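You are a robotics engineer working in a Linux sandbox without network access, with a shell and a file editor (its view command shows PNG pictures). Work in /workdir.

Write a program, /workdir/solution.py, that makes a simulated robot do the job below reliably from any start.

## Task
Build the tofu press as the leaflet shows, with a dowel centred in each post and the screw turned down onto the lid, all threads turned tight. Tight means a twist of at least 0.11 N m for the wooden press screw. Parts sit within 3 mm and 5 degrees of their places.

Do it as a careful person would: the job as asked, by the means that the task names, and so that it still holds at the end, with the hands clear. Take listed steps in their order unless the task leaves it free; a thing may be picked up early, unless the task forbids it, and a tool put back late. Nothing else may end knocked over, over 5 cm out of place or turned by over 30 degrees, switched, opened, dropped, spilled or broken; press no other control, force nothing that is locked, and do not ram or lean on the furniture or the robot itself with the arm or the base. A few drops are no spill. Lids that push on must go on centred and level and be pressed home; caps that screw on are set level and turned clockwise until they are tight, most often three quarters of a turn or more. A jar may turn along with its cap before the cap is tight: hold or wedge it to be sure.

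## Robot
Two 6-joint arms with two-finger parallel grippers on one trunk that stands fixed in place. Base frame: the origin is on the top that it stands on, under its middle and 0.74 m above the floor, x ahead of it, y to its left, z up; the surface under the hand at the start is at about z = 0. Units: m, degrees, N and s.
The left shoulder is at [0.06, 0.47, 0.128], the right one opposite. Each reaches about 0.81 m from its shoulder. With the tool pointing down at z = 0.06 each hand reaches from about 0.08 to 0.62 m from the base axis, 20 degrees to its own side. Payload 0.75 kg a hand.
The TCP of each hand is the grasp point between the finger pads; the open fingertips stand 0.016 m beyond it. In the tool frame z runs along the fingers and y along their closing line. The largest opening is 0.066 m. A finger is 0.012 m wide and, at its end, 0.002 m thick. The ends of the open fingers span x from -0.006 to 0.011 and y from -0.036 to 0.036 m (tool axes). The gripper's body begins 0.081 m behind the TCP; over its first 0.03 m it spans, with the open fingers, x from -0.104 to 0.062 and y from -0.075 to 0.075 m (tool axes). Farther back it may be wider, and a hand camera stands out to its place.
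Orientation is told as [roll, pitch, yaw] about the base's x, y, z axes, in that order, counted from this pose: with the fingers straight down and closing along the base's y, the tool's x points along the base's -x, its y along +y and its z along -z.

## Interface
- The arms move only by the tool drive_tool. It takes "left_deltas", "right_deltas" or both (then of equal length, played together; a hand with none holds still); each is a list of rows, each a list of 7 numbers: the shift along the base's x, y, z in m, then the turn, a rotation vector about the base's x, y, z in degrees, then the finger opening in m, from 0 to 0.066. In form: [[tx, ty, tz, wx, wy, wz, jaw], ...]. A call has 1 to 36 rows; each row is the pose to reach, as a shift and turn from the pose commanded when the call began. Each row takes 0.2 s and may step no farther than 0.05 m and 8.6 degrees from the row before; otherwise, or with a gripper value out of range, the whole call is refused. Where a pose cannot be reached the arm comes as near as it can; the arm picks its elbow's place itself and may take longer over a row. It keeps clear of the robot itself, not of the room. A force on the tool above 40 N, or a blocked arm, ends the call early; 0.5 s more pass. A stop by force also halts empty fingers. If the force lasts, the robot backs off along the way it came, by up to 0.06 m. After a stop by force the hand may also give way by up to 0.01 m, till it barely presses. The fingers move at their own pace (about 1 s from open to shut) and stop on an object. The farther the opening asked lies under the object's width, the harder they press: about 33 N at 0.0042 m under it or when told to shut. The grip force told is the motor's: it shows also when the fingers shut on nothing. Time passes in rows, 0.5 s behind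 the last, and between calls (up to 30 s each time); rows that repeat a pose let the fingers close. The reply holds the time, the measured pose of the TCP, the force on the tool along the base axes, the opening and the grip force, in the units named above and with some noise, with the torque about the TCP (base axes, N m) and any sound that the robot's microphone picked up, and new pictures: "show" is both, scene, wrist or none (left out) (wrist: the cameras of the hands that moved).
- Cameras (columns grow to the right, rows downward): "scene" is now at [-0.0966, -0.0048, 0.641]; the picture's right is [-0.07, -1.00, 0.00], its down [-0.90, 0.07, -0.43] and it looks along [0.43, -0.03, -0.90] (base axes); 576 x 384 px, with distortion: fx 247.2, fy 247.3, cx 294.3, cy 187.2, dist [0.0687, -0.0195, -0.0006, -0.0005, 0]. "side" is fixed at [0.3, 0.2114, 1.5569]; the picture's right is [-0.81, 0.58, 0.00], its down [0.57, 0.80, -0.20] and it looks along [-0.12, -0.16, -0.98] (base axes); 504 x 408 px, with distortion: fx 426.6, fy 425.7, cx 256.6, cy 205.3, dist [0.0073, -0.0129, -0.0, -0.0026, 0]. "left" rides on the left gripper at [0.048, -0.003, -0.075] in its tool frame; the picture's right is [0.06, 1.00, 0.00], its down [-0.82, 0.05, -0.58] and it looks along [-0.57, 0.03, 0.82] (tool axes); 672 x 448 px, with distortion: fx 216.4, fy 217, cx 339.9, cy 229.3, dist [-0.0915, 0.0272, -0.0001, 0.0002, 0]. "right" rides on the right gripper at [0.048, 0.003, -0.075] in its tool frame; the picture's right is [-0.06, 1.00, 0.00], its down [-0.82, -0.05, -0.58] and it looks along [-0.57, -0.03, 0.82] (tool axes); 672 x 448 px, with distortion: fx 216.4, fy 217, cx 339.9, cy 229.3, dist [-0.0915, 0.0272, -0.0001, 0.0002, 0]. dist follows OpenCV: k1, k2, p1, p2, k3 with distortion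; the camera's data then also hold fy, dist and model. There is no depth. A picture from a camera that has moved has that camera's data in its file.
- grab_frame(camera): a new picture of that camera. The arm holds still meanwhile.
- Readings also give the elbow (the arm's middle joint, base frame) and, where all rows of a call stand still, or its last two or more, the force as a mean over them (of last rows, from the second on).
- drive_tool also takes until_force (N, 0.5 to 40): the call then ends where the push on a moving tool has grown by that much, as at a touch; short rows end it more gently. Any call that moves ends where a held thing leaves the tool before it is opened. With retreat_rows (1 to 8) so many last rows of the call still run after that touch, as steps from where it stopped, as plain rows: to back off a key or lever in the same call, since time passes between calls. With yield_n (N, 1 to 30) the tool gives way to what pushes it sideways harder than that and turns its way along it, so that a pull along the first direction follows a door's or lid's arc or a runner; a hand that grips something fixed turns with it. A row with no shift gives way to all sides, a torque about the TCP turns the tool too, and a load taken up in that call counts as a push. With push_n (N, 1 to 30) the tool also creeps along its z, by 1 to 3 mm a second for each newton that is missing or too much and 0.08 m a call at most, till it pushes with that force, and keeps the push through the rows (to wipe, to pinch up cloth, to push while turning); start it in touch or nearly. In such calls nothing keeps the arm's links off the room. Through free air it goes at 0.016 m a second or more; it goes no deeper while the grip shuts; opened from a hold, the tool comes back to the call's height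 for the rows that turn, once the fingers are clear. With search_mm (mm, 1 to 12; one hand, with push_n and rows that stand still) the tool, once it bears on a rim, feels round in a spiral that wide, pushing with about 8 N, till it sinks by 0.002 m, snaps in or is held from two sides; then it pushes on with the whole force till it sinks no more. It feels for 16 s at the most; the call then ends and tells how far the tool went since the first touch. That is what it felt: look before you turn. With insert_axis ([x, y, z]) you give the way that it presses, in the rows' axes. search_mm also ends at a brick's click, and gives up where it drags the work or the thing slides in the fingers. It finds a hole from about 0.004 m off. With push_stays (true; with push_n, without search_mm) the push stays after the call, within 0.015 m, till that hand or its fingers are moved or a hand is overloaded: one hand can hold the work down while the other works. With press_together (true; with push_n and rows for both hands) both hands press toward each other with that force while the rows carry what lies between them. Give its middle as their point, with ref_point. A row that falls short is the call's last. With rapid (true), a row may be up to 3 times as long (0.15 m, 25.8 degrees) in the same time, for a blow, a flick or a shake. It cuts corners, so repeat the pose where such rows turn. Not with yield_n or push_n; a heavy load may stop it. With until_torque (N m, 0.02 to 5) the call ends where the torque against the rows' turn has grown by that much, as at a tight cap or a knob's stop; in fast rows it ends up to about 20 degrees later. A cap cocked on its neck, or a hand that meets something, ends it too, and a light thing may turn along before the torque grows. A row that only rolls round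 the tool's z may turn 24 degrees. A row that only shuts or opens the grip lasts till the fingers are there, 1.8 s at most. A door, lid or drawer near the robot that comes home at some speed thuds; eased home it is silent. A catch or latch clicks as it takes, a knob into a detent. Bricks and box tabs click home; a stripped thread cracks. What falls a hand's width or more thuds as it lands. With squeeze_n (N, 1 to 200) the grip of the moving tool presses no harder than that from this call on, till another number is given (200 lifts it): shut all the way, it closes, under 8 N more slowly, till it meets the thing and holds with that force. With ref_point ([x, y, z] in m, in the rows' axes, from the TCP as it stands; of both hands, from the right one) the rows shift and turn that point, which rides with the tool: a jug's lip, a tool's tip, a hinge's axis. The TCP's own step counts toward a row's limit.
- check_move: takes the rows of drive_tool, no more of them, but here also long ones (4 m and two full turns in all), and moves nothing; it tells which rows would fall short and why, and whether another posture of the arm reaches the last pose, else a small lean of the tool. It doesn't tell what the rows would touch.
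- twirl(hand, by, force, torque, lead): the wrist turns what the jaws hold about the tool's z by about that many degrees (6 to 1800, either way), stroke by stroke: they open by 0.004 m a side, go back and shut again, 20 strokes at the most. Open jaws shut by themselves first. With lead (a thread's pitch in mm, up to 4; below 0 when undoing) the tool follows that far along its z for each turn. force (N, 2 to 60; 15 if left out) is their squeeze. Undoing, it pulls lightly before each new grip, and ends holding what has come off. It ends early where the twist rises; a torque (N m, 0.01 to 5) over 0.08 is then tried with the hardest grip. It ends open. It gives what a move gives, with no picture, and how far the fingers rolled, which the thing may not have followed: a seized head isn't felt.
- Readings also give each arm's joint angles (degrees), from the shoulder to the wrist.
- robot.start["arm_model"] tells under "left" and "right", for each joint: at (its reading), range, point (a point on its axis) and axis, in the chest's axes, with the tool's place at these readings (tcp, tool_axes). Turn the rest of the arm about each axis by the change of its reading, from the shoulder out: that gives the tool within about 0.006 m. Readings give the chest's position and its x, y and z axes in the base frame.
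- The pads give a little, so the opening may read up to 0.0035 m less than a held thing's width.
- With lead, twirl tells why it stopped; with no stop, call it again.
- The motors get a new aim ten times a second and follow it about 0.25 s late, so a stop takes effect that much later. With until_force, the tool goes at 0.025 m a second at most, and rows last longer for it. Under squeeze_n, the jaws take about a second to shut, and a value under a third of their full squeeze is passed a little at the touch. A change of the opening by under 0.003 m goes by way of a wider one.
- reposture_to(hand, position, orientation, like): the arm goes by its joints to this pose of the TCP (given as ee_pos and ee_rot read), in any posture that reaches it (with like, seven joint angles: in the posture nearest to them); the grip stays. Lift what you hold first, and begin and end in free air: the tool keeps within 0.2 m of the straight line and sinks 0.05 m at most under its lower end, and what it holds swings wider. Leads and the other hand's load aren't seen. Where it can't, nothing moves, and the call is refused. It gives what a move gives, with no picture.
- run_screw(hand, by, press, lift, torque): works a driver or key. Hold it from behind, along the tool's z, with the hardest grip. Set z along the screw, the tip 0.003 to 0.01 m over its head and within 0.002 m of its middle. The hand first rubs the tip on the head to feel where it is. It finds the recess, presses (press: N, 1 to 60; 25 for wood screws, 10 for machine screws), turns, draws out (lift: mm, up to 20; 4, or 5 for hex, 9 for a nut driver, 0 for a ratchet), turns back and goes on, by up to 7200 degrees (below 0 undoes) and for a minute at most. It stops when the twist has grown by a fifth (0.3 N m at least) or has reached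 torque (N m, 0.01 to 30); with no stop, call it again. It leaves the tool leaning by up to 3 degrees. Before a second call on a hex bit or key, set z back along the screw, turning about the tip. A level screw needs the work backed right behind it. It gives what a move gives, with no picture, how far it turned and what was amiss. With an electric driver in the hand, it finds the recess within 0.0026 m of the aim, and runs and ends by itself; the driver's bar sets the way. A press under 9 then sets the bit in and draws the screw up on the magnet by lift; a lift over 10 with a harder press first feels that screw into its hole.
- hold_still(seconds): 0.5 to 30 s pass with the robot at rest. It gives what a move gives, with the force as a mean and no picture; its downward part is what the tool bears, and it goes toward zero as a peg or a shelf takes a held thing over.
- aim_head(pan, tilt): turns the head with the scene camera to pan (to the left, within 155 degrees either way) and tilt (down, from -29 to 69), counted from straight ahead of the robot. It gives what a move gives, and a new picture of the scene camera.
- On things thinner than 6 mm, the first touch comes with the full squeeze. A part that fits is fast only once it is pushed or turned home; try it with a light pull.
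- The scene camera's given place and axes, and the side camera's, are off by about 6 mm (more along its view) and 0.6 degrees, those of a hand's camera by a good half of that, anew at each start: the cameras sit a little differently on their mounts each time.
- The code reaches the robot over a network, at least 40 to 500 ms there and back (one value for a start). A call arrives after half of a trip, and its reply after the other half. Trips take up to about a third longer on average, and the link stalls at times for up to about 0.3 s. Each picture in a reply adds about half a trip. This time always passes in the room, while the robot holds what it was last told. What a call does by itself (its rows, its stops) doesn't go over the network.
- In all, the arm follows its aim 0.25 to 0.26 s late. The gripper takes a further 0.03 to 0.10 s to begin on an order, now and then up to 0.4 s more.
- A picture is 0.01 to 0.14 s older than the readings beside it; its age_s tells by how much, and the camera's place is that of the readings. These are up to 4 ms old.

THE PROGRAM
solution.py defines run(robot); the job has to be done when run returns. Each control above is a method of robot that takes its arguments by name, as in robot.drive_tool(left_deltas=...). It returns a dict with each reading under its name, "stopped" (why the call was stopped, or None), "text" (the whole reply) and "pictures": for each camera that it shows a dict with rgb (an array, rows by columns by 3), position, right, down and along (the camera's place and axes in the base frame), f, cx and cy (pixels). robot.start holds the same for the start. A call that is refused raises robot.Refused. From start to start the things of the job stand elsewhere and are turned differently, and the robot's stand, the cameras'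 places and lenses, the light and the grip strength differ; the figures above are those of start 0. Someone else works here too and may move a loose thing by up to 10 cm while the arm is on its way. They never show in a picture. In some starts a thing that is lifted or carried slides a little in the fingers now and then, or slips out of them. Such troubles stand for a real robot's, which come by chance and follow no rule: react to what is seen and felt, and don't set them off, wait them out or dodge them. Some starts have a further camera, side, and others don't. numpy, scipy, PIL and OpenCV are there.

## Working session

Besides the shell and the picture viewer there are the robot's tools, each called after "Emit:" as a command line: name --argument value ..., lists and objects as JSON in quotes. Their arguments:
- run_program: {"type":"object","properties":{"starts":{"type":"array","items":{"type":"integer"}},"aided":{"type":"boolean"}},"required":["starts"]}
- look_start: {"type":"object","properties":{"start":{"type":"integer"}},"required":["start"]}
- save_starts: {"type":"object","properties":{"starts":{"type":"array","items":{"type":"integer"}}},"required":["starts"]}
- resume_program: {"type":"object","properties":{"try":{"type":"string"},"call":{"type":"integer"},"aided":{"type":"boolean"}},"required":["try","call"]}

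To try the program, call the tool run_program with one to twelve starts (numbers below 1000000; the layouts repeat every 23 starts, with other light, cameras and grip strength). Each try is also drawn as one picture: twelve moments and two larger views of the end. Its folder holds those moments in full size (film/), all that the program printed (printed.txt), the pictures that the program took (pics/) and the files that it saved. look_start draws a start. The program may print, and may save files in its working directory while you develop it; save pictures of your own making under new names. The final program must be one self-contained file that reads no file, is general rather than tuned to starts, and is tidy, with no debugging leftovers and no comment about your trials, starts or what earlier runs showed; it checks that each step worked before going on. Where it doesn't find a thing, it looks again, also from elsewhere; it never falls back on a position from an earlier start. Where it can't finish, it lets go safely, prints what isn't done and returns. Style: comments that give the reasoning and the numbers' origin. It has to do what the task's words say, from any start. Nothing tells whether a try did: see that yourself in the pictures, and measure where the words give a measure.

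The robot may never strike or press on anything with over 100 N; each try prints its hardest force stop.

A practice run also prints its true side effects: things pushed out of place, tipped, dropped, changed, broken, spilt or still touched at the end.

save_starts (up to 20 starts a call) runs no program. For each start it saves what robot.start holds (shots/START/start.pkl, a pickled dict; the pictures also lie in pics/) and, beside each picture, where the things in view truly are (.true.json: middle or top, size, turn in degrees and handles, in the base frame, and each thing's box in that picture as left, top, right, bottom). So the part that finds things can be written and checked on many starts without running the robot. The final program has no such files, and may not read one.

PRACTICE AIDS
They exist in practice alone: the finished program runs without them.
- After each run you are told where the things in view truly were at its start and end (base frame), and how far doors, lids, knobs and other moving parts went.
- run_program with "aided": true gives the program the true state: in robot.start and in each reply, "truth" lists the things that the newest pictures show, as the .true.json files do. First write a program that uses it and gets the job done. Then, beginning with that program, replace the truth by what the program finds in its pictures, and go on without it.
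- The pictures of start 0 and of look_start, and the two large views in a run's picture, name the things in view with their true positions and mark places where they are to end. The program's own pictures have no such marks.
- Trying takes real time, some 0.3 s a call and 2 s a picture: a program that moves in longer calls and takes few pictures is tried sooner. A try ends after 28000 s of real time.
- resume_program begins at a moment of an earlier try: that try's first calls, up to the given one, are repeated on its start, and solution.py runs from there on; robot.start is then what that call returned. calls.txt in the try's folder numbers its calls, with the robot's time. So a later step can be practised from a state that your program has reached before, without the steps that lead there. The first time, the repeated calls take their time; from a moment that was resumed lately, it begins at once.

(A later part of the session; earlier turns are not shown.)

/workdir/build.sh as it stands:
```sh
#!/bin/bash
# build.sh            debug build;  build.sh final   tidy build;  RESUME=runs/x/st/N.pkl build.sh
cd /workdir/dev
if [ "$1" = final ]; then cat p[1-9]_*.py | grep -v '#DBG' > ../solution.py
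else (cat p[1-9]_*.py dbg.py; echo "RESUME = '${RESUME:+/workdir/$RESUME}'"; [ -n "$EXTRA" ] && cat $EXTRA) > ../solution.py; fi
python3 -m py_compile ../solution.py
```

```bash
cd /workdir; ./build.sh; cat dev/p9_job.py
```

```text
# ---------------------------------------------------------------- building the press

class Step:
    """One kind of part in the leaflet's order. Lengths are given in mm and kept in m.

    `places` are its poses in the base's frame, and `anchors` its points that meet the parts before it. It touches
    those when it still has `mouth` to go, and is brought in from `lead_in`. Along its own axes, `sway` is how far it is
    moved to and fro to find the opening, and `limits` how far from its place it may seem before it is fitted anew:
    3 mm where the press itself holds it closer than the cameras can tell, else a camera's error less.
    The first push ends `short` of its place, or up to `slack` before that. Its `cover` is the later part that hides it
    or holds it down.
    """

    def __init__(self, name, places, anchors, mouth, lead_in, sway, limits, cover=None, short=0, slack=0):
        self.name, self.cover = name, cover
        self.mouth, self.lead_in, self.short, self.slack = np.array([mouth, lead_in, short, slack]) * 1e-3
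        # A round part may be turned about its own axis, so only that axis has to point the right way.
        self.axes = {"dowel": [1], "screw": [2]}.get(name, [0, 1, 2])
        self.anchors, self.sway, self.limits = (np.array(values) * 1e-3 for values in (anchors, sway, limits))
        self.places = [pose(np.array(place[:3]) * 1e-3, place[3] * DEG * Z) for place in places]

    def misfit(self, place, seat):
        """How far a part is from its place; 1 is at the limit."""
        off = inv(place) @ seat
        shift, tilt = off[:3, 3] / self.limits, max(norm((off - np.eye(4))[:3, k]) for k in self.axes)
        return max(norm(shift[:2]), abs(shift[2]), tilt / (4 * DEG))


STEPS = [Step("long side", [(0, -45.05, 45, 0), (0, 45.05, 45, 0)], [(-70, 0, -32), (70, 0, -32)],
              mouth=5, lead_in=30, sway=(0, 2.5, 0), limits=(3, 3, 2), cover="short side"),
         Step("short side", [(-60, 0, 47.5, 90), (60, 0, 47.5, 90)], [(-45, 0, 20), (45, 0, 20)],
              mouth=27.3, lead_in=63, sway=(0, 2.5, 0), limits=(3, 3, 2), cover="lid"),
         Step("lid", [(0, 0, 57.5, 0)], [(-60, 0, 10), (60, 0, 10), (0, -45, 10), (0, 45, 10)],
              mouth=55, lead_in=80, sway=(2.5, 2, 0), limits=(2, 2, 2), cover="beam"),
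         Step("post", [(-111.8, 0, 68.2, 0), (111.8, 0, 68.2, 0)], [(0, -20, -55), (0, 20, -55)],
              mouth=31.2, lead_in=45, sway=(0, 0, 2.5), limits=(1.8, 3.5, 3), cover="beam"),
         Step("beam", [(0, 0, 115.2, 0)], [(-112, 0, 30), (112, 0, 30)],
              mouth=50, lead_in=72, sway=(3.5, 0, 0), limits=(3, 3, 2.2), cover="dowel"),
         # Held by its end, a dowel goes in only so far before the fingers meet the post.
         Step("dowel", [(-112, 0, 127.7, 0), (112, 0, 127.7, 0)], [(0, -10, 0), (0, 10, 0)],
              mouth=47, lead_in=62, sway=(2.5, 0, 0), limits=(5, 1.5, 3.5), short=20, slack=5),
         Step("screw", [(0, 0, 135, 0)], [(0, 0, -10)],
              mouth=34.2, lead_in=45, sway=(2, 0, 0), limits=(3, 3, 3), short=30.2)]
STEP = {step.name: step for step in STEPS}
# The screw sinks 8 mm a turn (measured). It is turned till the twist has grown by well over the 0.11 N m asked for.
PITCH, TIGHT = 0.008, 0.18


def pokes():
    """Ways to lay the shut fingers' tips against a post's outer face, 23 mm above the base, in the post's frame.

    They come aslant from either side, with the camera towards the press, and lean so that only the tips touch.
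    """
    for lean, tilt, side, roll in itertools.product((22, 30), (45, 55, 65), (-1, 1), (-55, -30, 0, 30, 55)):
        way = turn(side * tilt * DEG * X) @ turn(lean * DEG * Y) @ -Z
        closing = turn(roll * DEG * way) @ unit(np.cross(X, way))
        yield Grasp(np.array([0.0165, -0.005 * side, -0.025]), closing, way, 0.001, 0, False, 0)


def zone_around(T, margin):
    """The room that the press needs, with its posts on their way in, and a margin in mm."""
    return Body(T, block_shape(((-170 - margin, 170 + margin), (-95 - margin, 95 + margin), (-20, 200))))


class Builder(Worker):
    """Fits the parts, one after the other."""

    def __init__(self, robot):
        super().__init__(robot)
        self.tight, self.reviewed, self.drags, self.idle_twists = False, False, 0, []

    def way_in(self, step, place):
        """The direction in the room in which a part goes home."""
        if step.name == "post":
            return -np.sign(place[0, 3]) * self.base.T[:3, 0]
        return (self.base.T @ place)[:3, 1] if step.name == "dowel" else -self.base.T[:3, 2]

    def goal(self, step, place, back=0.0):
        """The pose in the room of a part that has `back` to go, suited to the parts that it meets as they really sit.

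        Those have play, so the nearer it is to home, the more it draws them to where they belong.
        """
        T, mates = self.base.T @ place, [self.base] + [part for part in self.fitted() if part.name != step.name]
        points, moves = apply(T, step.anchors), []
        for point in points:
            mate = min(mates, key=lambda body: depth_in(body.shape, apply(inv(body.T), point)).min())
            moves.append(apply(mate.T @ inv(self.base.T @ mate.place), point) - point)
        spokes = points - points.mean(0)
        twist = np.cross(spokes, moves)[:, 2].sum() / ((spokes[:, :2] ** 2).sum() + 1e-5)
        share = 1 if step.name in ("dowel", "screw") else np.clip(1.2 * back / step.mouth, 0, 1)
        return shifted(nudged(T, np.r_[np.mean(moves, 0), 0, 0, twist] * share), -self.way_in(step, place) * back)

    def free_places(self, step):
        """The places of a step that no part has yet, each in every way round that a part can sit there."""
        taken = [part.place for part in self.fitted() if part.name == step.name]
        turns = range(0, 360, 60 if step.name == "screw" else 180)
        return [place @ pose(rot=by * DEG * Z) for place in step.places for by in turns
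                if all(norm(gap(other, place)[:3]) > 0.01 for other in taken)]

    def paths(self, step):
        """For each free place: the place and the poses on the way into it."""
        end = step.short * (step.name != "screw")
        return [(place, [shifted(self.goal(step, place, step.lead_in), 0.004 * Z), self.goal(step, place, end)])
                for place in self.free_places(step)]

    def sway(self, arm, point, twists):
        """Moves a held point to and fro with the waist and the wrist; shoulder and elbow would stick and jump."""
        tools = arm.tool_at(arm.aim + np.vstack([np.zeros(6), 1e-5 * np.eye(6)]))
        frames = tools @ pose(apply(inv(arm.tool), point))
        slope = np.array([gap(T, frames[0]) for T in frames[1:]]).T / 1e-5
        weight = np.diag(1 / spread(0.1, (0.8, 0.8, 0.1)) ** 2)
        stiff = np.diag(1 / (np.array([5, 0.01, 0.01, 5, 5, 5]) * DEG) ** 2)
        steps = np.linalg.solve(slope.T @ weight @ slope + stiff, slope.T @ weight @ np.transpose(twists)).T
        arm.follow(arm.aim + steps, pressing=True)

    def insert(self, arm, step, place, eyes, short):
        """Brings the held part to its mouth by sight and presses it in by stages, swaying it where it sticks."""
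        part = arm.held

        def left():
            """How far the end of the part that is farthest from home still has to go."""
            self.measure(arm, *eyes)
            apart = apply(self.goal(step, place), step.anchors) - apply(part.T, step.anchors)
            rest = apart @ self.way_in(step, place)
            log("  off", mm(gap(inv(self.goal(step, place, rest.max())) @ part.T, np.eye(4))), round(rest.max() * 1e3, 1), truth(self, part), arm.width)  #DBG
            return rest.max()

        def press_to(back):
            self.steer(arm, self.goal(step, place, back), 0.003)
            for size in (0, 1, 1.6):
                if size:
                    log("   sway", size)  #DBG
                    sizes = np.sin(np.arange(1, 25) * math.pi / 4) * np.linspace(0.4, 1, 24) * size
                    self.sway(arm, part.T[:3, 3], sizes[:, None] * np.r_[part.T[:3, :3] @ step.sway, 0, 0, 0])
                if left() < max(back + 0.003, short + step.slack * bool(short) + 0.0025):
                    return True
            return False

        rest = left()
        if rest > step.mouth + 0.012:
            # It is lined up before it goes on, as it passes close by other parts on its way to the mouth.
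            self.steer(arm, self.goal(step, place, max(rest, step.lead_in)))
        for attempt in range(4):
            if attempt or rest > step.mouth - 0.004:
                self.steer(arm, self.goal(step, place, step.mouth + 0.007))
                # One try goes by the pictures from where the part stuck, in case those from here mislead.
                rest = step.mouth + 0.007 if attempt == 2 else left()
                arm.home_in(self.goal(step, place, step.mouth + 0.004) @ inv(part.grip))
            stops = [step.mouth - depth for depth in (0.006, 0.016, 0.034)]
            stops = [back for back in stops if short + 0.003 < back < rest - 0.003]
            if all(press_to(back) for back in stops + [short - 0.0015 * (step.name != "dowel")]):
                break
        else:
            raise Trouble(f"the {part.name} doesn't find its way in")
        for _ in range(3):
            if not short and step.misfit(self.goal(step, place), part.T) > 0.6:
                arm.home_in(self.goal(step, place) @ inv(part.grip))
                left()

    def stroke(self, arm, rest):
        """Turns the held screw as far as the wrist goes. Returns whether it has got tight.

        It goes fast till 2 mm above the lid, and from there in short steps with a look at the twist after each.
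        """
        end = HIGHEST[5] - 4 * DEG
        arm.wind(np.clip((rest - 0.002) / PITCH * 2 * math.pi, 0, end - arm.aim[5]), 7 * DEG, PITCH, until_torque=0.3)
        log("   fast", round(rest * 1e3, 1), round(arm.q[5] / DEG), round(arm.twist, 3), round(arm.tool[2, 3] * 1e3, 1), arm.width)  #DBG
        if rest > 0.003:
            self.idle_twists += [self.twist(arm)]
        idle, rise = np.median(self.idle_twists or [0.06]), 0
        while arm.aim[5] < end - 8 * DEG:
            try:
                arm.wind((2 if rise > TIGHT / 3 else 8) * DEG, 2 * DEG, PITCH, until_torque=TIGHT)
            except Trouble:
                self.check_hold(arm)
            rise = arm.twist - idle
            log("   slow", round(arm.command[5] / DEG, 1), round(arm.q[5] / DEG, 1), round(rise, 3), round(arm.tool[2, 3] * 1e3, 1), screw_truth(arm))  #DBG
            if rise > TIGHT and self.twist(arm) - idle > TIGHT:
                overdo(self, arm, idle)  #DBG
                return True
        return False

    def twist(self, arm):
        """The mean of some readings, as a single one is off by about 0.03 N m."""
        twists = [arm.twist]
        for _ in range(3):
            arm.read(self.robot.hold_still(seconds=0.5))
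            twists.append(arm.twist)
        log("   twists", np.round(twists, 3).tolist())  #DBG
        return np.mean(twists)

    def tighten(self, arm, step, place, eyes):
        """Turns the screw down stroke by stroke, and sees after each how far it has sunk."""
        part = arm.held
        for _ in range(10):
            rest = (part.T - self.goal(step, place))[2, 3]
            if rest > step.mouth - 0.005:
                # Until its thread has taken, the screw needs a light push: the arm gives about 1 N for each mm.
                turned = yaw_of(inv(self.base.T @ place) @ part.T)
                self.steer(arm, self.goal(step, place, rest - 0.003) @ pose(rot=turned * Z))
            tight = self.stroke(arm, rest)
            self.check_hold(arm)
            if tight:
                if (part.T - self.goal(step, place))[2, 3] > 0.005:
                    raise Trouble("the screw is stuck before it reaches the lid")
                self.tight = True
                arm.relax()
                for _ in range(3):
                    self.measure(arm, *eyes)
                    if self.centre_beam(arm):
                        break
                return
            self.release(arm, leave=False)
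            upright, ways = pose(part.T[:3, 3], yaw_of(part.T) * Z), [way for way in part.grasps if way.firm]
            grasp = ways[arm.wound_back([upright @ way.T for way in ways])]
            arm.swing([np.r_[arm.q[:5], arm.joints_for(upright @ grasp.T)[5]]])
            self.inspect(part, arm, *eyes)
            arm.home_in(shifted(upright, part.T[:3, 3] - upright[:3, 3]) @ grasp.T)
            self.shut_on(part, arm, grasp)
            part.seat = None
            self.centre_beam(arm)
        raise Trouble("the screw doesn't get tight")

    def centre_beam(self, arm):
        """Leads the beam back over the base's middle by the held screw. Returns whether it was there already.

        The beam has play. It wanders with the hand that turns the screw, and would take posts and dowels along.
        """
        off = self.kinds["beam"][0].seat[:3, 3] * (1, 1, 0)
        log("   beam", off[:2] * 1e3, truth(self, self.kinds["beam"][0]))  #DBG
        if norm(off) < 0.001:
            return True
        arm.home_in(shifted(arm.tool, -self.base.T[:3, :3] @ off))
        return False

    def release(self, arm, leave=True):
        """Lets go of a part that sits in the press."""
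        part = arm.held
        part.has_sat, part.seat = True, inv(self.base.T) @ arm.tool @ part.grip
        self.let_go(arm, leave)

    def fit(self, step, place, arm):
        """Fits the held part into its place, lets go, and looks at how it sits."""
        part = arm.held
        part.place, short = place, 0 if part.has_sat else step.short
        poses = [part.T, self.goal(step, place, short), self.goal(step, place, step.mouth)]
        if step.name == "screw":
            poses = [self.goal(step, place) @ pose(rot=by * DEG * Z) for by in range(0, 360, 30)] + poses
        eyes = self.watch(arm, part, part.grip, poses)
        if not (step.name == "screw" and part.has_sat):
            self.insert(arm, step, place, eyes, short)
        if step.name == "screw":
            part.has_sat = True
            self.tighten(arm, step, place, eyes)
        self.release(arm)
        self.inspect(part, arm, *eyes)
        self.park(self.other(arm), arm)

    def refit(self, step, part):
        """Takes hold of a part where it sits in the press, and fits it anew."""
        ways, home = [way for way in part.grasps if way.firm], self.goal(step, part.place)
        if step.name == "screw":
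            home = shifted(part.T, (home - part.T)[:3, 3])
        ratings = [self.rate(arm, ways, [home, part.T], part) + self.rate(arm, ways, [home], part)
                   - [way.cost for way in ways] for arm in self.arms]
        hand, way = np.unravel_index(np.argmax(ratings), np.shape(ratings))
        part.refits += 1
        log("REFIT", part.name, hand, np.max(ratings), ways[way].T[:3, 3] * 1e3)  #DBG
        if np.max(ratings) > -np.inf:
            arm = self.arms[hand]
            self.take_hold(part, arm, ways[way], lambda: self.inspect(part, arm))
            part.seat = None
            self.fit(step, part.place, arm)

    def push_home(self, post):
        """Pushes a post's foot back into its notch with the fingertips, as the beam leaves no room to take hold of it.

        Aiming 4 mm too far presses with about 4 N, which moves the post but not the whole press.
        """
        def place(out):
            return self.base.T @ pose(post.place[:3, 3], math.pi * Z * (post.place[0, 3] < 0)) @ pose(out * X)

        ways = list(pokes())
        ratings = [self.rate(arm, ways, [place(-0.004), place(0.012)], post) for arm in self.arms]
        hand, way = np.unravel_index(np.argmax(ratings), np.shape(ratings))
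        arm, poke, back = self.arms[hand], ways[way], pose(-BACK_OFF * Z)
        post.pushes += 1
        log("POKE", arm.name, way, round(np.max(ratings), 2), post.seat[:3, 3] * 1e3, truth(self, post))  #DBG
        if np.max(ratings) > -np.inf:
            arm.jaw = poke.opening
            self.go(arm, place(0.012) @ poke.T @ back)
            self.measure(arm)
            arm.line(place(0.012) @ poke.T, 0.008)
            arm.line(place(-0.004) @ poke.T, 0.002)
            log("  poked", (inv(place(0)) @ arm.tool @ inv(poke.T))[:3, 3] * 1e3); show("poke", [arm.look()], [self.base] + self.fitted())  #DBG
            arm.line(place(0.012) @ poke.T, 0.006)
            arm.line(place(0.012) @ poke.T @ back, 0.008)
            self.inspect(post, arm)
            self.park(arm)

    def move_aside(self, part, site):
        """Sets a part down out of the way, where it can be taken from to go into a press that stands at the site."""
        actual, neighbour = self.base.T, self.blocker(part)
        if neighbour:
            self.kept_free.append(Body(part.T, block_shape([(-170, 170)] * 3)))
            part = neighbour
        self.put_base(site)
        paths = [path for _, path in self.paths(STEP[part.name])]
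        self.put_base(actual)
        plan = self.stopover(part, paths)
        if plan is None:
            # The balls that stand for the hand are a few mm bigger than it is, so the next try may ask for less room.
            self.least_room = max(self.least_room - 0.002, -0.005)
            raise Trouble(f"the {part.name} can't be taken where it lies")
        _, part, arm, grasp, path = plan
        log("ASIDE", part.name, arm.name, part.T[:3, 3] * 1e3, part.T[2, :3], path[-1][:3, 3] * 1e3, path[-1][2, :3])  #DBG
        self.pick(part, arm, grasp)
        self.set_down(arm, path[-1])
        self.park()

    def inside(self, zone):
        """The loose parts that reach into a zone."""
        return [part for part in self.loose()
                if part.T is not None and distance(carried(part.shape, part.T[None]), 0.0, [zone])[0] < 0]

    def bring_base(self):
        """One move towards having the base at the site, with nothing near it. Returns whether no move was needed.

        A base that has parts in it is fetched back only from well off the site, and only where a hand can take it.
        """
        site, begun = self.choose_site(), bool(self.fitted())
        self.kept_free, off = [zone_around(site, 20)], gap(site, self.base.T)
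        there = max(norm(off[:2]) / 0.014, abs(math.sin(off[5])) / 0.08) < (2.2 if begun else 1) or self.drags > 8
        crowding, plan = [] if there and begun else self.inside(self.kept_free[0]), None
        if not there:
            ways = list(itertools.islice(self.base_ways(site), 8))
            parts = [part for part in self.loose() if part.T is not None]
            poses = min(ways, key=lambda poses: len(self.in_the_way(poses, parts, 0.012)), default=None)
            if ways:
                crowding = self.in_the_way(poses, parts, 0.012) + crowding
                self.kept_free += [Body(T, self.base.shape) for T in poses[::3]]
                plan = not crowding and self.drag_plan(poses)
        if crowding:
            self.move_aside(crowding[0], site)
        elif plan:
            self.drags += 1
            self.drag(*plan)
            log("DRAGGED", plan[0].name, mm(gap(self.base.T, plan[2][-1])))  #DBG
            self.park()
        elif not there and not begun:
            self.drags += 3
            raise Trouble("the base can't be brought to where both arms reach it")
        return not crowding and not plan

    def advance(self, step):
        """One move towards having a part of this kind in its place."""
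        self.kept_free, crowding = [zone_around(self.base.T, 20)], self.inside(zone_around(self.base.T, 0))
        parts = crowding[:1] or [part for part in self.kinds[step.name] if part.seat is None and part.T is not None]
        if not parts:
            raise Trouble(f"a {step.name} isn't found")
        ways = self.paths(STEP[parts[0].name])
        plan = parts[0].name == step.name and self.direct(parts, [path for _, path in ways])
        if not plan:
            return self.move_aside(parts[0], self.base.T)
        _, part, arm, grasp, path = plan
        place = next(place for place, each in ways if each is path)
        if step.name == "screw":
            place, path = ways[arm.wound_back([each[0] @ grasp.T for _, each in ways])]
        log("PLAN", part.name, arm.name, round(plan[0], 2), "cost", grasp.cost, place[:3, 3] * 1e3)  #DBG
        self.pick(part, arm, grasp)
        self.carry(arm, path[0])
        mark(self, "carried", step, place, arm)  #DBG
        self.fit(step, place, arm)

    def misfit(self, part):
        step = STEP[part.name]
        return step.misfit(inv(self.base.T) @ self.goal(step, part.place), part.seat)

    def adopt(self):
        """Counts a loose part that is found on its way into a place as sitting there, to be pushed home."""
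        for part in self.loose():
            step = STEP[part.name]
            for place in self.free_places(step) if part.T is not None else ():
                rest = (self.goal(step, place) - part.T)[:3, 3] @ self.way_in(step, place)
                off = gap(self.goal(step, place, rest), part.T)
                tilt = max(norm((self.base.T @ place - part.T)[:3, k]) for k in step.axes)
                if -0.003 < rest < step.mouth - 0.001 and norm(off[:3]) < 0.005 and tilt < 10 * DEG:
                    part.place, part.seat, part.has_sat = place, inv(self.base.T) @ part.T, True
                    log("ADOPT", part.name, rest)  #DBG
                    break

    def review(self, dowel):
        """Looks at a dowel from as nearly straight above as an arm can, where both its ends show against the post."""
        middle = dowel.T[:3, 3]
        for lean, arm in itertools.product((0, -15, 15, -30, 30), self.arms):
            eye = middle + 0.15 * self.base.T[:3, :3] @ turn(lean * DEG * Y) @ Z
            q = arm.joints_for(np.array([gaze(arm, eye, middle, heading) for heading in np.arange(0, 360, 15) * DEG]))
            merit = np.minimum(leeway(q) / (4 * DEG), self.clearance(arm, q, OPEN) / 0.018)
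            if merit.max() > 1:
                arm.swing(self.route(arm, q[merit.argmax()]))
                self.inspect(dowel, arm)
                return self.park(arm)

    def move(self):
        """Does the next thing that the leaflet calls for. Returns whether nothing was left to do."""
        if self.kinds["beam"][0].seat is None and not self.bring_base():
            return False
        for step in STEPS:
            parts = self.kinds[step.name]
            # A covered part is seen less well, and is taken again only if it is clearly off.
            buried = any(part.name == step.cover for part in self.fitted())
            for part in parts:
                if part.seat is not None and part.refits < 4:
                    if not self.tight if step.name == "screw" else self.misfit(part) > (1.6 if buried else 1):
                        self.refit(step, part)
                        return False
            if any(part.seat is None for part in parts):
                self.advance(step)
                return False
        # Turning the screw rocks the beam, which walks the posts outward by up to 3 mm.
        for post in self.kinds["post"]:
            if post.pushes < (3 if abs(post.seat[0, 3]) - abs(post.place[0, 3]) > 0.0013 else 1):
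                self.push_home(post)
                return False
        if self.reviewed:
            return True
        # The dowels lie loose on the beam, and may have crept while the screw was turned.
        self.reviewed = True
        for dowel in self.kinds["dowel"]:
            self.review(dowel)
        return False

    def empty(self, arm):
        """Gets rid of a held part: one that sits in the press stays there, another is drawn out and set down."""
        part = arm.held
        self.check_hold(arm)
        if part.has_sat:
            return self.release(arm)
        if part.place is not None:
            self.steer(arm, self.goal(STEP[part.name], part.place, STEP[part.name].lead_in))
        self.put_away(arm)

    def recover(self):
        """Brings both hands, empty, to their resting places, whatever goes wrong on the way."""
        def attempt(action, *arguments):
            try:
                action(*arguments)
            except (Trouble, self.robot.Refused) as trouble:
                print("while clearing up:", trouble)

        for arm in sorted(self.arms, key=lambda arm: arm.held is not None):
            for action in (self.empty, self.lower):
                if arm.held:
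                    attempt(action, arm)
            attempt(self.withdraw, arm)
            attempt(self.park, arm)
            arm.resync()

    def build(self):
        """Builds the press. After any trouble it clears up, looks at everything again and goes on from what it sees."""
        troubles, moves, done = 0, 0, False
        for arm in self.arms:
            arm.resync()
        while not done and troubles < 12 and moves < 70:
            try:
                self.survey()
                self.adopt()
                while not done and moves < 70:
                    moves += 1
                    mark(self, "move")  #DBG
                    done = self.move()
            except (Trouble, self.robot.Refused) as trouble:
                troubles += 1
                print("trouble:", trouble)
                mark(self, "trouble")  #DBG
                if self.tried:
                    # The grasp may have been to blame, so next time another one is liked a little better.
                    self.tried.cost += 0.25
                self.recover()
        self.report()

    def report(self):
        undone = [f"a {part.name} isn't in its place" for part in self.parts
                  if part.seat is None or self.misfit(part) > 1.7]
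        undone += ["the screw isn't tight"] * (not self.tight)
        print("Not done: " + "; ".join(undone) if undone else "The press is built and its screw is tight.")


def run(robot):
    Builder(robot).build()
```

Emit:
run_program --starts '[123,124,125,126,127,128,129,130]' --aided true

```text
start 123: the program ran to its end; ended at 1530 s after 834 calls; force stops 0; side effects: none; picture: runs/033_start123/film.png
truly, at the start (base frame, m): tofu press base middle [0.356, 0.089, 0.02], turned 170.0 degrees; long mould side middle [0.446, 0.425, 0.04], turned -89.0 degrees; short mould side middle [0.321, 0.432, 0.038], turned -89.0 degrees; press post middle [0.474, -0.198, 0.092], turned 9.0 degrees; beam dowel middle [0.336, -0.241, 0.024], turned -91.0 degrees; long mould side middle [0.386, 0.424, 0.04], turned -89.0 degrees; short mould side middle [0.261, 0.431, 0.038], turned -89.0 degrees; press post middle [0.513, -0.458, 0.082], turned -20.0 degrees; beam dowel middle [0.334, -0.311, 0.024], turned -91.0 degrees; mould lid middle [0.227, 0.276, 0.048], turned -19.0 degrees; press beam middle [0.213, -0.26, 0.024], turned 89.0 degrees; wooden press screw middle [0.5, -0.378, 0.039], turned -66.0 degrees; blue draining board middle [0.349, -0.342, 0.018], turned -91.0 degrees; blue draining board middle [0.352, 0.368, 0.011], turned -89.0 degrees
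truly, at the end (base frame, m): tofu press base middle [0.247, -0.009, 0.02], turned 180.0 degrees; long mould side middle [0.248, 0.035, 0.065], turned 0.0 degrees; short mould side middle [0.307, -0.01, 0.068], turned 90.0 degrees; press post middle [0.359, -0.01, 0.088], turned 0.0 degrees; beam dowel middle [0.359, -0.01, 0.146], turned 179.0 degrees; long mould side middle [0.247, -0.055, 0.065], turned 0.0 degrees; short mould side middle [0.187, -0.01, 0.068], turned -91.0 degrees; press post middle [0.136, -0.008, 0.088], turned 0.0 degrees; beam dowel middle [0.136, -0.01, 0.146], turned 180.0 degrees; mould lid middle [0.247, -0.011, 0.078], turned 0.0 degrees; press beam middle [0.248, -0.009, 0.135], turned 180.0 degrees; wooden press screw middle [0.248, -0.009, 0.155], turned -175.0 degrees; blue draining board middle [0.351, 0.368, 0.011], turned -88.0 degrees; blue draining board middle [0.349, -0.341, 0.018], turned -91.0 degrees
834 The press is built and its screw is tight.
834 1530s END cpu 218

start 124: the program ran to its end; ended at 1601 s after 888 calls; force stops 0; side effects: none; picture: runs/033_start124/film.png
truly, at the start (base frame, m): tofu press base middle [0.256, 0.014, 0.02], turned -100.0 degrees; long mould side middle [0.462, 0.404, 0.04], turned -86.0 degrees; short mould side middle [0.337, 0.405, 0.038], turned -86.0 degrees; press post middle [0.075, -0.157, 0.082], turned -38.0 degrees; beam dowel middle [0.349, -0.205, 0.024], turned -91.0 degrees; long mould side middle [0.402, 0.4, 0.04], turned -86.0 degrees; short mould side middle [0.277, 0.401, 0.038], turned -86.0 degrees; press post middle [0.621, -0.197, 0.016], turned 90.0 degrees; beam dowel middle [0.348, -0.275, 0.024], turned -91.0 degrees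; mould lid middle [0.112, 0.247, 0.038], turned -145.0 degrees; press beam middle [0.27, -0.426, 0.028], turned 53.0 degrees; wooden press screw middle [0.537, -0.335, 0.039], turned -85.0 degrees; blue draining board middle [0.371, 0.343, 0.011], turned -86.0 degrees; blue draining board middle [0.363, -0.306, 0.018], turned -91.0 degrees
truly, at the end (base frame, m): tofu press base middle [0.256, -0.015, 0.02], turned 175.0 degrees; long mould side middle [0.251, -0.06, 0.065], turned -5.0 degrees; short mould side middle [0.196, -0.009, 0.068], turned -95.0 degrees; press post middle [0.367, -0.024, 0.088], turned 174.0 degrees; beam dowel middle [0.145, -0.005, 0.146], turned -5.0 degrees; long mould side middle [0.259, 0.03, 0.065], turned 175.0 degrees; short mould side middle [0.315, -0.02, 0.068], turned 85.0 degrees; press post middle [0.145, -0.004, 0.088], turned -5.0 degrees; beam dowel middle [0.367, -0.024, 0.146], turned 174.0 degrees; mould lid middle [0.256, -0.015, 0.078], turned -5.0 degrees; press beam middle [0.256, -0.014, 0.135], turned -5.0 degrees; wooden press screw middle [0.256, -0.014, 0.155], turned -57.0 degrees; blue draining board middle [0.371, 0.343, 0.011], turned -86.0 degrees; blue draining board middle [0.363, -0.306, 0.018], turned -91.0 degrees
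427 trouble: the right hand stopped: stopped in row 12 (right hand): the held thing left the tool; the commanded pose is now the measured one
428 while clearing up: the beam isn't in the hand
594 trouble: a dowel isn't found
888 The press is built and its screw is tight.
888 1601s END cpu 278

start 125: the program ran to its end; ended at 1400 s after 789 calls; force stops 0; side effects: none; picture: runs/033_start125/film.png
truly, at the start (base frame, m): tofu press base middle [0.29, 0.034, 0.02], turned 12.0 degrees; long mould side middle [0.394, 0.48, 0.04], turned -88.0 degrees; short mould side middle [0.269, 0.486, 0.038], turned -88.0 degrees; press post middle [0.426, -0.348, 0.092], turned -36.0 degrees; beam dowel middle [0.29, -0.179, 0.024], turned -90.0 degrees; long mould side middle [0.334, 0.478, 0.04], turned -88.0 degrees; short mould side middle [0.209, 0.485, 0.038], turned -88.0 degrees; press post middle [0.414, -0.254, 0.092], turned -126.0 degrees; beam dowel middle [0.29, -0.249, 0.024], turned -90.0 degrees; mould lid middle [0.29, 0.236, 0.044], turned -83.0 degrees; press beam middle [0.205, -0.28, 0.033], turned -90.0 degrees; wooden press screw middle [0.441, -0.462, 0.039], turned -174.0 degrees; blue draining board middle [0.301, 0.422, 0.011], turned -88.0 degrees; tofu press leaflet middle [0.567, -0.01, 0.133], turned -94.0 degrees; blue draining board middle [0.305, -0.28, 0.018], turned -90.0 degrees
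truly, at the end (base frame, m): tofu press base middle [0.257, -0.009, 0.02], turned -3.0 degrees; long mould side middle [0.26, 0.036, 0.065], turned 177.0 degrees; short mould side middle [0.197, -0.006, 0.068], turned 87.0 degrees; press post middle [0.146, -0.004, 0.088], turned -3.0 degrees; beam dowel middle [0.369, -0.014, 0.146], turned -3.0 degrees; long mould side middle [0.256, -0.054, 0.065], turned -3.0 degrees; short mould side middle [0.318, -0.012, 0.068], turned -92.0 degrees; press post middle [0.369, -0.014, 0.088], turned 179.0 degrees; beam dowel middle [0.146, -0.005, 0.146], turned -2.0 degrees; mould lid middle [0.258, -0.009, 0.078], turned 178.0 degrees; press beam middle [0.258, -0.008, 0.135], turned 177.0 degrees; wooden press screw middle [0.258, -0.008, 0.155], turned -124.0 degrees; blue draining board middle [0.3, 0.422, 0.011], turned -88.0 degrees; blue draining board middle [0.305, -0.28, 0.018], turned -90.0 degrees
789 The press is built and its screw is tight.
789 1400s END cpu 259

start 126: the program ran to its end; ended at 1723 s after 868 calls; force stops 0; side effects: none; picture: runs/033_start126/film.png
truly, at the start (base frame, m): tofu press base middle [0.378, 0.007, 0.02], turned -89.0 degrees; long mould side middle [0.462, 0.43, 0.04], turned -94.0 degrees; short mould side middle [0.338, 0.449, 0.038], turned -94.0 degrees; press post middle [0.337, -0.274, 0.092], turned 120.0 degrees; beam dowel middle [0.252, -0.198, 0.024], turned -89.0 degrees; long mould side middle [0.402, 0.434, 0.04], turned -94.0 degrees; short mould side middle [0.278, 0.454, 0.038], turned -94.0 degrees; press post middle [0.575, -0.329, 0.082], turned 61.0 degrees; beam dowel middle [0.254, -0.268, 0.024], turned -89.0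 degrees; mould lid middle [0.135, 0.112, 0.038], turned -90.0 degrees; press beam middle [0.135, -0.125, 0.025], turned -81.0 degrees; wooden press screw middle [0.525, -0.475, 0.039], turned 69.0 degrees; blue draining board middle [0.363, 0.382, 0.011], turned -94.0 degrees; blue draining board middle [0.269, -0.299, 0.018], turned -89.0 degrees; tofu press leaflet middle [0.629, 0.05, 0.133], turned -91.0 degrees
truly, at the end (base frame, m): tofu press base middle [0.244, -0.004, 0.02], turned 1.0 degrees; long mould side middle [0.243, 0.041, 0.065], turned 1.0 degrees; short mould side middle [0.304, -0.004, 0.068], turned -89.0 degrees; press post middle [0.132, -0.006, 0.088], turned -179.0 degrees; beam dowel middle [0.133, -0.006, 0.146], turned 179.0 degrees; long mould side middle [0.245, -0.049, 0.065], turned 1.0 degrees; short mould side middle [0.184, -0.006, 0.068], turned 91.0 degrees; press post middle [0.356, -0.002, 0.088], turned -179.0 degrees; beam dowel middle [0.356, -0.002, 0.146], turned -179.0 degrees; mould lid middle [0.244, -0.003, 0.078], turned 1.0 degrees; press beam middle [0.244, -0.004, 0.135], turned -179.0 degrees; wooden press screw middle [0.244, -0.004, 0.155], turned 127.0 degrees; blue draining board middle [0.363, 0.382, 0.011], turned -94.0 degrees; blue draining board middle [0.269, -0.299, 0.018], turned -89.0 degrees
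868 The press is built and its screw is tight.
868 1722s END cpu 219

start 127: the program ran to its end; ended at 1860 s after 1063 calls; force stops 0; side effects: none; picture: runs/033_start127/film.png
truly, at the start (base frame, m): tofu press base middle [0.213, 0.058, 0.02], turned 104.0 degrees; long mould side middle [0.408, 0.475, 0.04], turned -81.0 degrees; short mould side middle [0.283, 0.465, 0.038], turned -81.0 degrees; press post middle [0.138, -0.167, 0.082], turned 159.0 degrees; beam dowel middle [0.34, -0.229, 0.024], turned -90.0 degrees; long mould side middle [0.349, 0.466, 0.04], turned -81.0 degrees; short mould side middle [0.224, 0.456, 0.038], turned -81.0 degrees; press post middle [0.348, -0.436, 0.092], turned 69.0 degrees; beam dowel middle [0.34, -0.299, 0.024], turned -90.0 degrees; mould lid middle [0.421, 0.061, 0.038], turned -63.0 degrees; press beam middle [0.52, -0.364, 0.015], turned 88.0 degrees; wooden press screw middle [0.409, -0.507, 0.039], turned -17.0 degrees; blue draining board middle [0.323, 0.406, 0.011], turned -81.0 degrees; blue draining board middle [0.355, -0.33, 0.018], turned -90.0 degrees
truly, at the end (base frame, m): tofu press base middle [0.24, -0.004, 0.02], turned 179.0 degrees; long mould side middle [0.241, 0.042, 0.065], turned -1.0 degrees; short mould side middle [0.181, -0.002, 0.068], turned 89.0 degrees; press post middle [0.127, -0.001, 0.088], turned 179.0 degrees; beam dowel middle [0.126, -0.001, 0.146], turned -1.0 degrees; long mould side middle [0.239, -0.049, 0.065], turned -1.0 degrees; short mould side middle [0.3, -0.004, 0.068], turned -91.0 degrees; press post middle [0.352, -0.007, 0.088], turned 179.0 degrees; beam dowel middle [0.352, -0.006, 0.146], turned 0.0 degrees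; mould lid middle [0.24, -0.002, 0.078], turned -1.0 degrees; press beam middle [0.239, -0.004, 0.135], turned 178.0 degrees; wooden press screw middle [0.239, -0.004, 0.155], turned 66.0 degrees; blue draining board middle [0.322, 0.406, 0.011], turned -81.0 degrees; blue draining board middle [0.355, -0.33, 0.018], turned -90.0 degrees
325 trouble: the lid isn't where it was let go
373 trouble: the lid isn't where it was let go
421 trouble: the lid isn't where it was let go
469 trouble: the lid isn't where it was let go
797 trouble: the screw isn't where it was
1063 Not done: a lid isn't in its place
1063 1860s END cpu 239

start 128: the program ran to its end; ended at 1418 s after 850 calls; force stops 0; side effects: none; picture: runs/033_start128/film.png
truly, at the start (base frame, m): tofu press base middle [0.306, 0.031, 0.02], turned 149.0 degrees; long mould side middle [0.43, 0.461, 0.04], turned -88.0 degrees; short mould side middle [0.305, 0.467, 0.038], turned -88.0 degrees; press post middle [0.596, -0.317, 0.082], turned -56.0 degrees; beam dowel middle [0.334, -0.271, 0.024], turned -96.0 degrees; long mould side middle [0.37, 0.459, 0.04], turned -88.0 degrees; short mould side middle [0.245, 0.465, 0.038], turned -88.0 degrees; press post middle [0.529, -0.282, 0.082], turned -92.0 degrees; beam dowel middle [0.326, -0.341, 0.024], turned -96.0 degrees; mould lid middle [0.596, 0.338, 0.038], turned -122.0 degrees; press beam middle [0.202, -0.332, 0.027], turned 95.0 degrees; wooden press screw middle [0.36, -0.446, 0.049], turned 109.0 degrees; tofu press leaflet middle [0.627, -0.021, 0.133], turned -92.0 degrees; blue draining board middle [0.337, 0.403, 0.011], turned -88.0 degrees; blue draining board middle [0.338, -0.373, 0.018], turned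 -96.0 degrees
truly, at the end (base frame, m): tofu press base middle [0.246, -0.014, 0.02], turned -178.0 degrees; long mould side middle [0.247, -0.059, 0.065], turned -178.0 degrees; short mould side middle [0.186, -0.016, 0.068], turned 92.0 degrees; press post middle [0.133, -0.017, 0.088], turned 2.0 degrees; beam dowel middle [0.133, -0.017, 0.146], turned -177.0 degrees; long mould side middle [0.245, 0.031, 0.065], turned 1.0 degrees; short mould side middle [0.306, -0.013, 0.068], turned 92.0 degrees; press post middle [0.357, -0.011, 0.088], turned 2.0 degrees; beam dowel middle [0.357, -0.012, 0.146], turned -179.0 degrees; mould lid middle [0.247, -0.013, 0.078], turned -179.0 degrees; press beam middle [0.245, -0.014, 0.135], turned -179.0 degrees; wooden press screw middle [0.245, -0.014, 0.155], turned -112.0 degrees; blue draining board middle [0.337, 0.403, 0.011], turned -88.0 degrees; blue draining board middle [0.338, -0.372, 0.018], turned -96.0 degrees
850 The press is built and its screw is tight.
850 1418s END cpu 208

start 129: the program ran to its end; ended at 1647 s after 870 calls; force stops 0; side effects: none; picture: runs/033_start129/film.png
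truly, at the start (base frame, m): tofu press base middle [0.199, 0.077, 0.02], turned -96.0 degrees; long mould side middle [0.416, 0.473, 0.04], turned -97.0 degrees; short mould side middle [0.293, 0.497, 0.038], turned -97.0 degrees; press post middle [0.362, -0.085, 0.082], turned -128.0 degrees; beam dowel middle [0.34, -0.179, 0.024], turned -90.0 degrees; long mould side middle [0.357, 0.48, 0.04], turned -97.0 degrees; short mould side middle [0.234, 0.504, 0.038], turned -97.0 degrees; press post middle [0.314, -0.424, 0.092], turned -16.0 degrees; beam dowel middle [0.34, -0.249, 0.024], turned -90.0 degrees; mould lid middle [0.39, 0.081, 0.038], turned 27.0 degrees; press beam middle [0.226, -0.222, 0.031], turned 102.0 degrees; wooden press screw middle [0.504, -0.453, 0.039], turned 30.0 degrees; blue draining board middle [0.316, 0.429, 0.011], turned -97.0 degrees; blue draining board middle [0.355, -0.28, 0.018], turned -90.0 degrees; tofu press leaflet middle [0.6, 0.116, 0.133], turned -98.0 degrees
truly, at the end (base frame, m): tofu press base middle [0.251, -0.008, 0.02], turned 178.0 degrees; long mould side middle [0.253, 0.038, 0.065], turned 178.0 degrees; short mould side middle [0.192, -0.006, 0.068], turned -92.0 degrees; press post middle [0.14, -0.005, 0.088], turned -1.0 degrees; beam dowel middle [0.363, -0.012, 0.146], turned -1.0 degrees; long mould side middle [0.25, -0.053, 0.065], turned -2.0 degrees; short mould side middle [0.311, -0.01, 0.068], turned 88.0 degrees; press post middle [0.363, -0.011, 0.088], turned -2.0 degrees; beam dowel middle [0.139, -0.003, 0.146], turned 179.0 degrees; mould lid middle [0.252, -0.009, 0.078], turned -2.0 degrees; press beam middle [0.251, -0.008, 0.135], turned 178.0 degrees; wooden press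 screw middle [0.251, -0.008, 0.155], turned -176.0 degrees; blue draining board middle [0.316, 0.429, 0.011], turned -97.0 degrees; blue draining board middle [0.355, -0.28, 0.018], turned -90.0 degrees
870 The press is built and its screw is tight.
870 1646s END cpu 220

start 130: the program ran to its end; ended at 1449 s after 822 calls; force stops 0; side effects: none; picture: runs/033_start130/film.png
truly, at the start (base frame, m): tofu press base middle [0.403, 0.042, 0.02], turned 99.0 degrees; long mould side middle [0.396, 0.441, 0.04], turned -100.0 degrees; short mould side middle [0.274, 0.473, 0.038], turned -100.0 degrees; press post middle [0.628, -0.426, 0.082], turned -108.0 degrees; beam dowel middle [0.334, -0.27, 0.024], turned -87.0 degrees; long mould side middle [0.337, 0.452, 0.04], turned -100.0 degrees; short mould side middle [0.215, 0.484, 0.038], turned -100.0 degrees; press post middle [0.602, -0.347, 0.013], turned -110.0 degrees; beam dowel middle [0.337, -0.34, 0.024], turned -87.0 degrees; mould lid middle [0.328, 0.251, 0.048], turned 3.0 degrees; press beam middle [0.198, -0.258, 0.021], turned -99.0 degrees; wooden press screw middle [0.364, -0.406, 0.049], turned 22.0 degrees; blue draining board middle [0.292, 0.404, 0.011], turned -100.0 degrees; tofu press leaflet middle [0.63, 0.029, 0.133], turned -91.0 degrees; blue draining board middle [0.353, -0.37, 0.018], turned -87.0 degrees
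truly, at the end (base frame, m): tofu press base middle [0.255, -0.012, 0.02], turned 180.0 degrees; long mould side middle [0.255, -0.058, 0.065], turned 0.0 degrees; short mould side middle [0.195, -0.012, 0.068], turned 89.0 degrees; press post middle [0.367, -0.013, 0.088], turned 0.0 degrees; beam dowel middle [0.142, -0.011, 0.146], turned -180.0 degrees; long mould side middle [0.256, 0.033, 0.065], turned -1.0 degrees; short mould side middle [0.315, -0.013, 0.068], turned -90.0 degrees; press post middle [0.143, -0.011, 0.088], turned 0.0 degrees; beam dowel middle [0.367, -0.014, 0.146], turned 0.0 degrees; mould lid middle [0.255, -0.012, 0.078], turned 180.0 degrees; press beam middle [0.255, -0.012, 0.135], turned 179.0 degrees; wooden press screw middle [0.255, -0.012, 0.155], turned 67.0 degrees; blue draining board middle [0.292, 0.404, 0.011], turned -100.0 degrees; blue draining board middle [0.353, -0.37, 0.018], turned -87.0 degrees
822 The press is built and its screw is tight.
822 1448s END cpu 204
```

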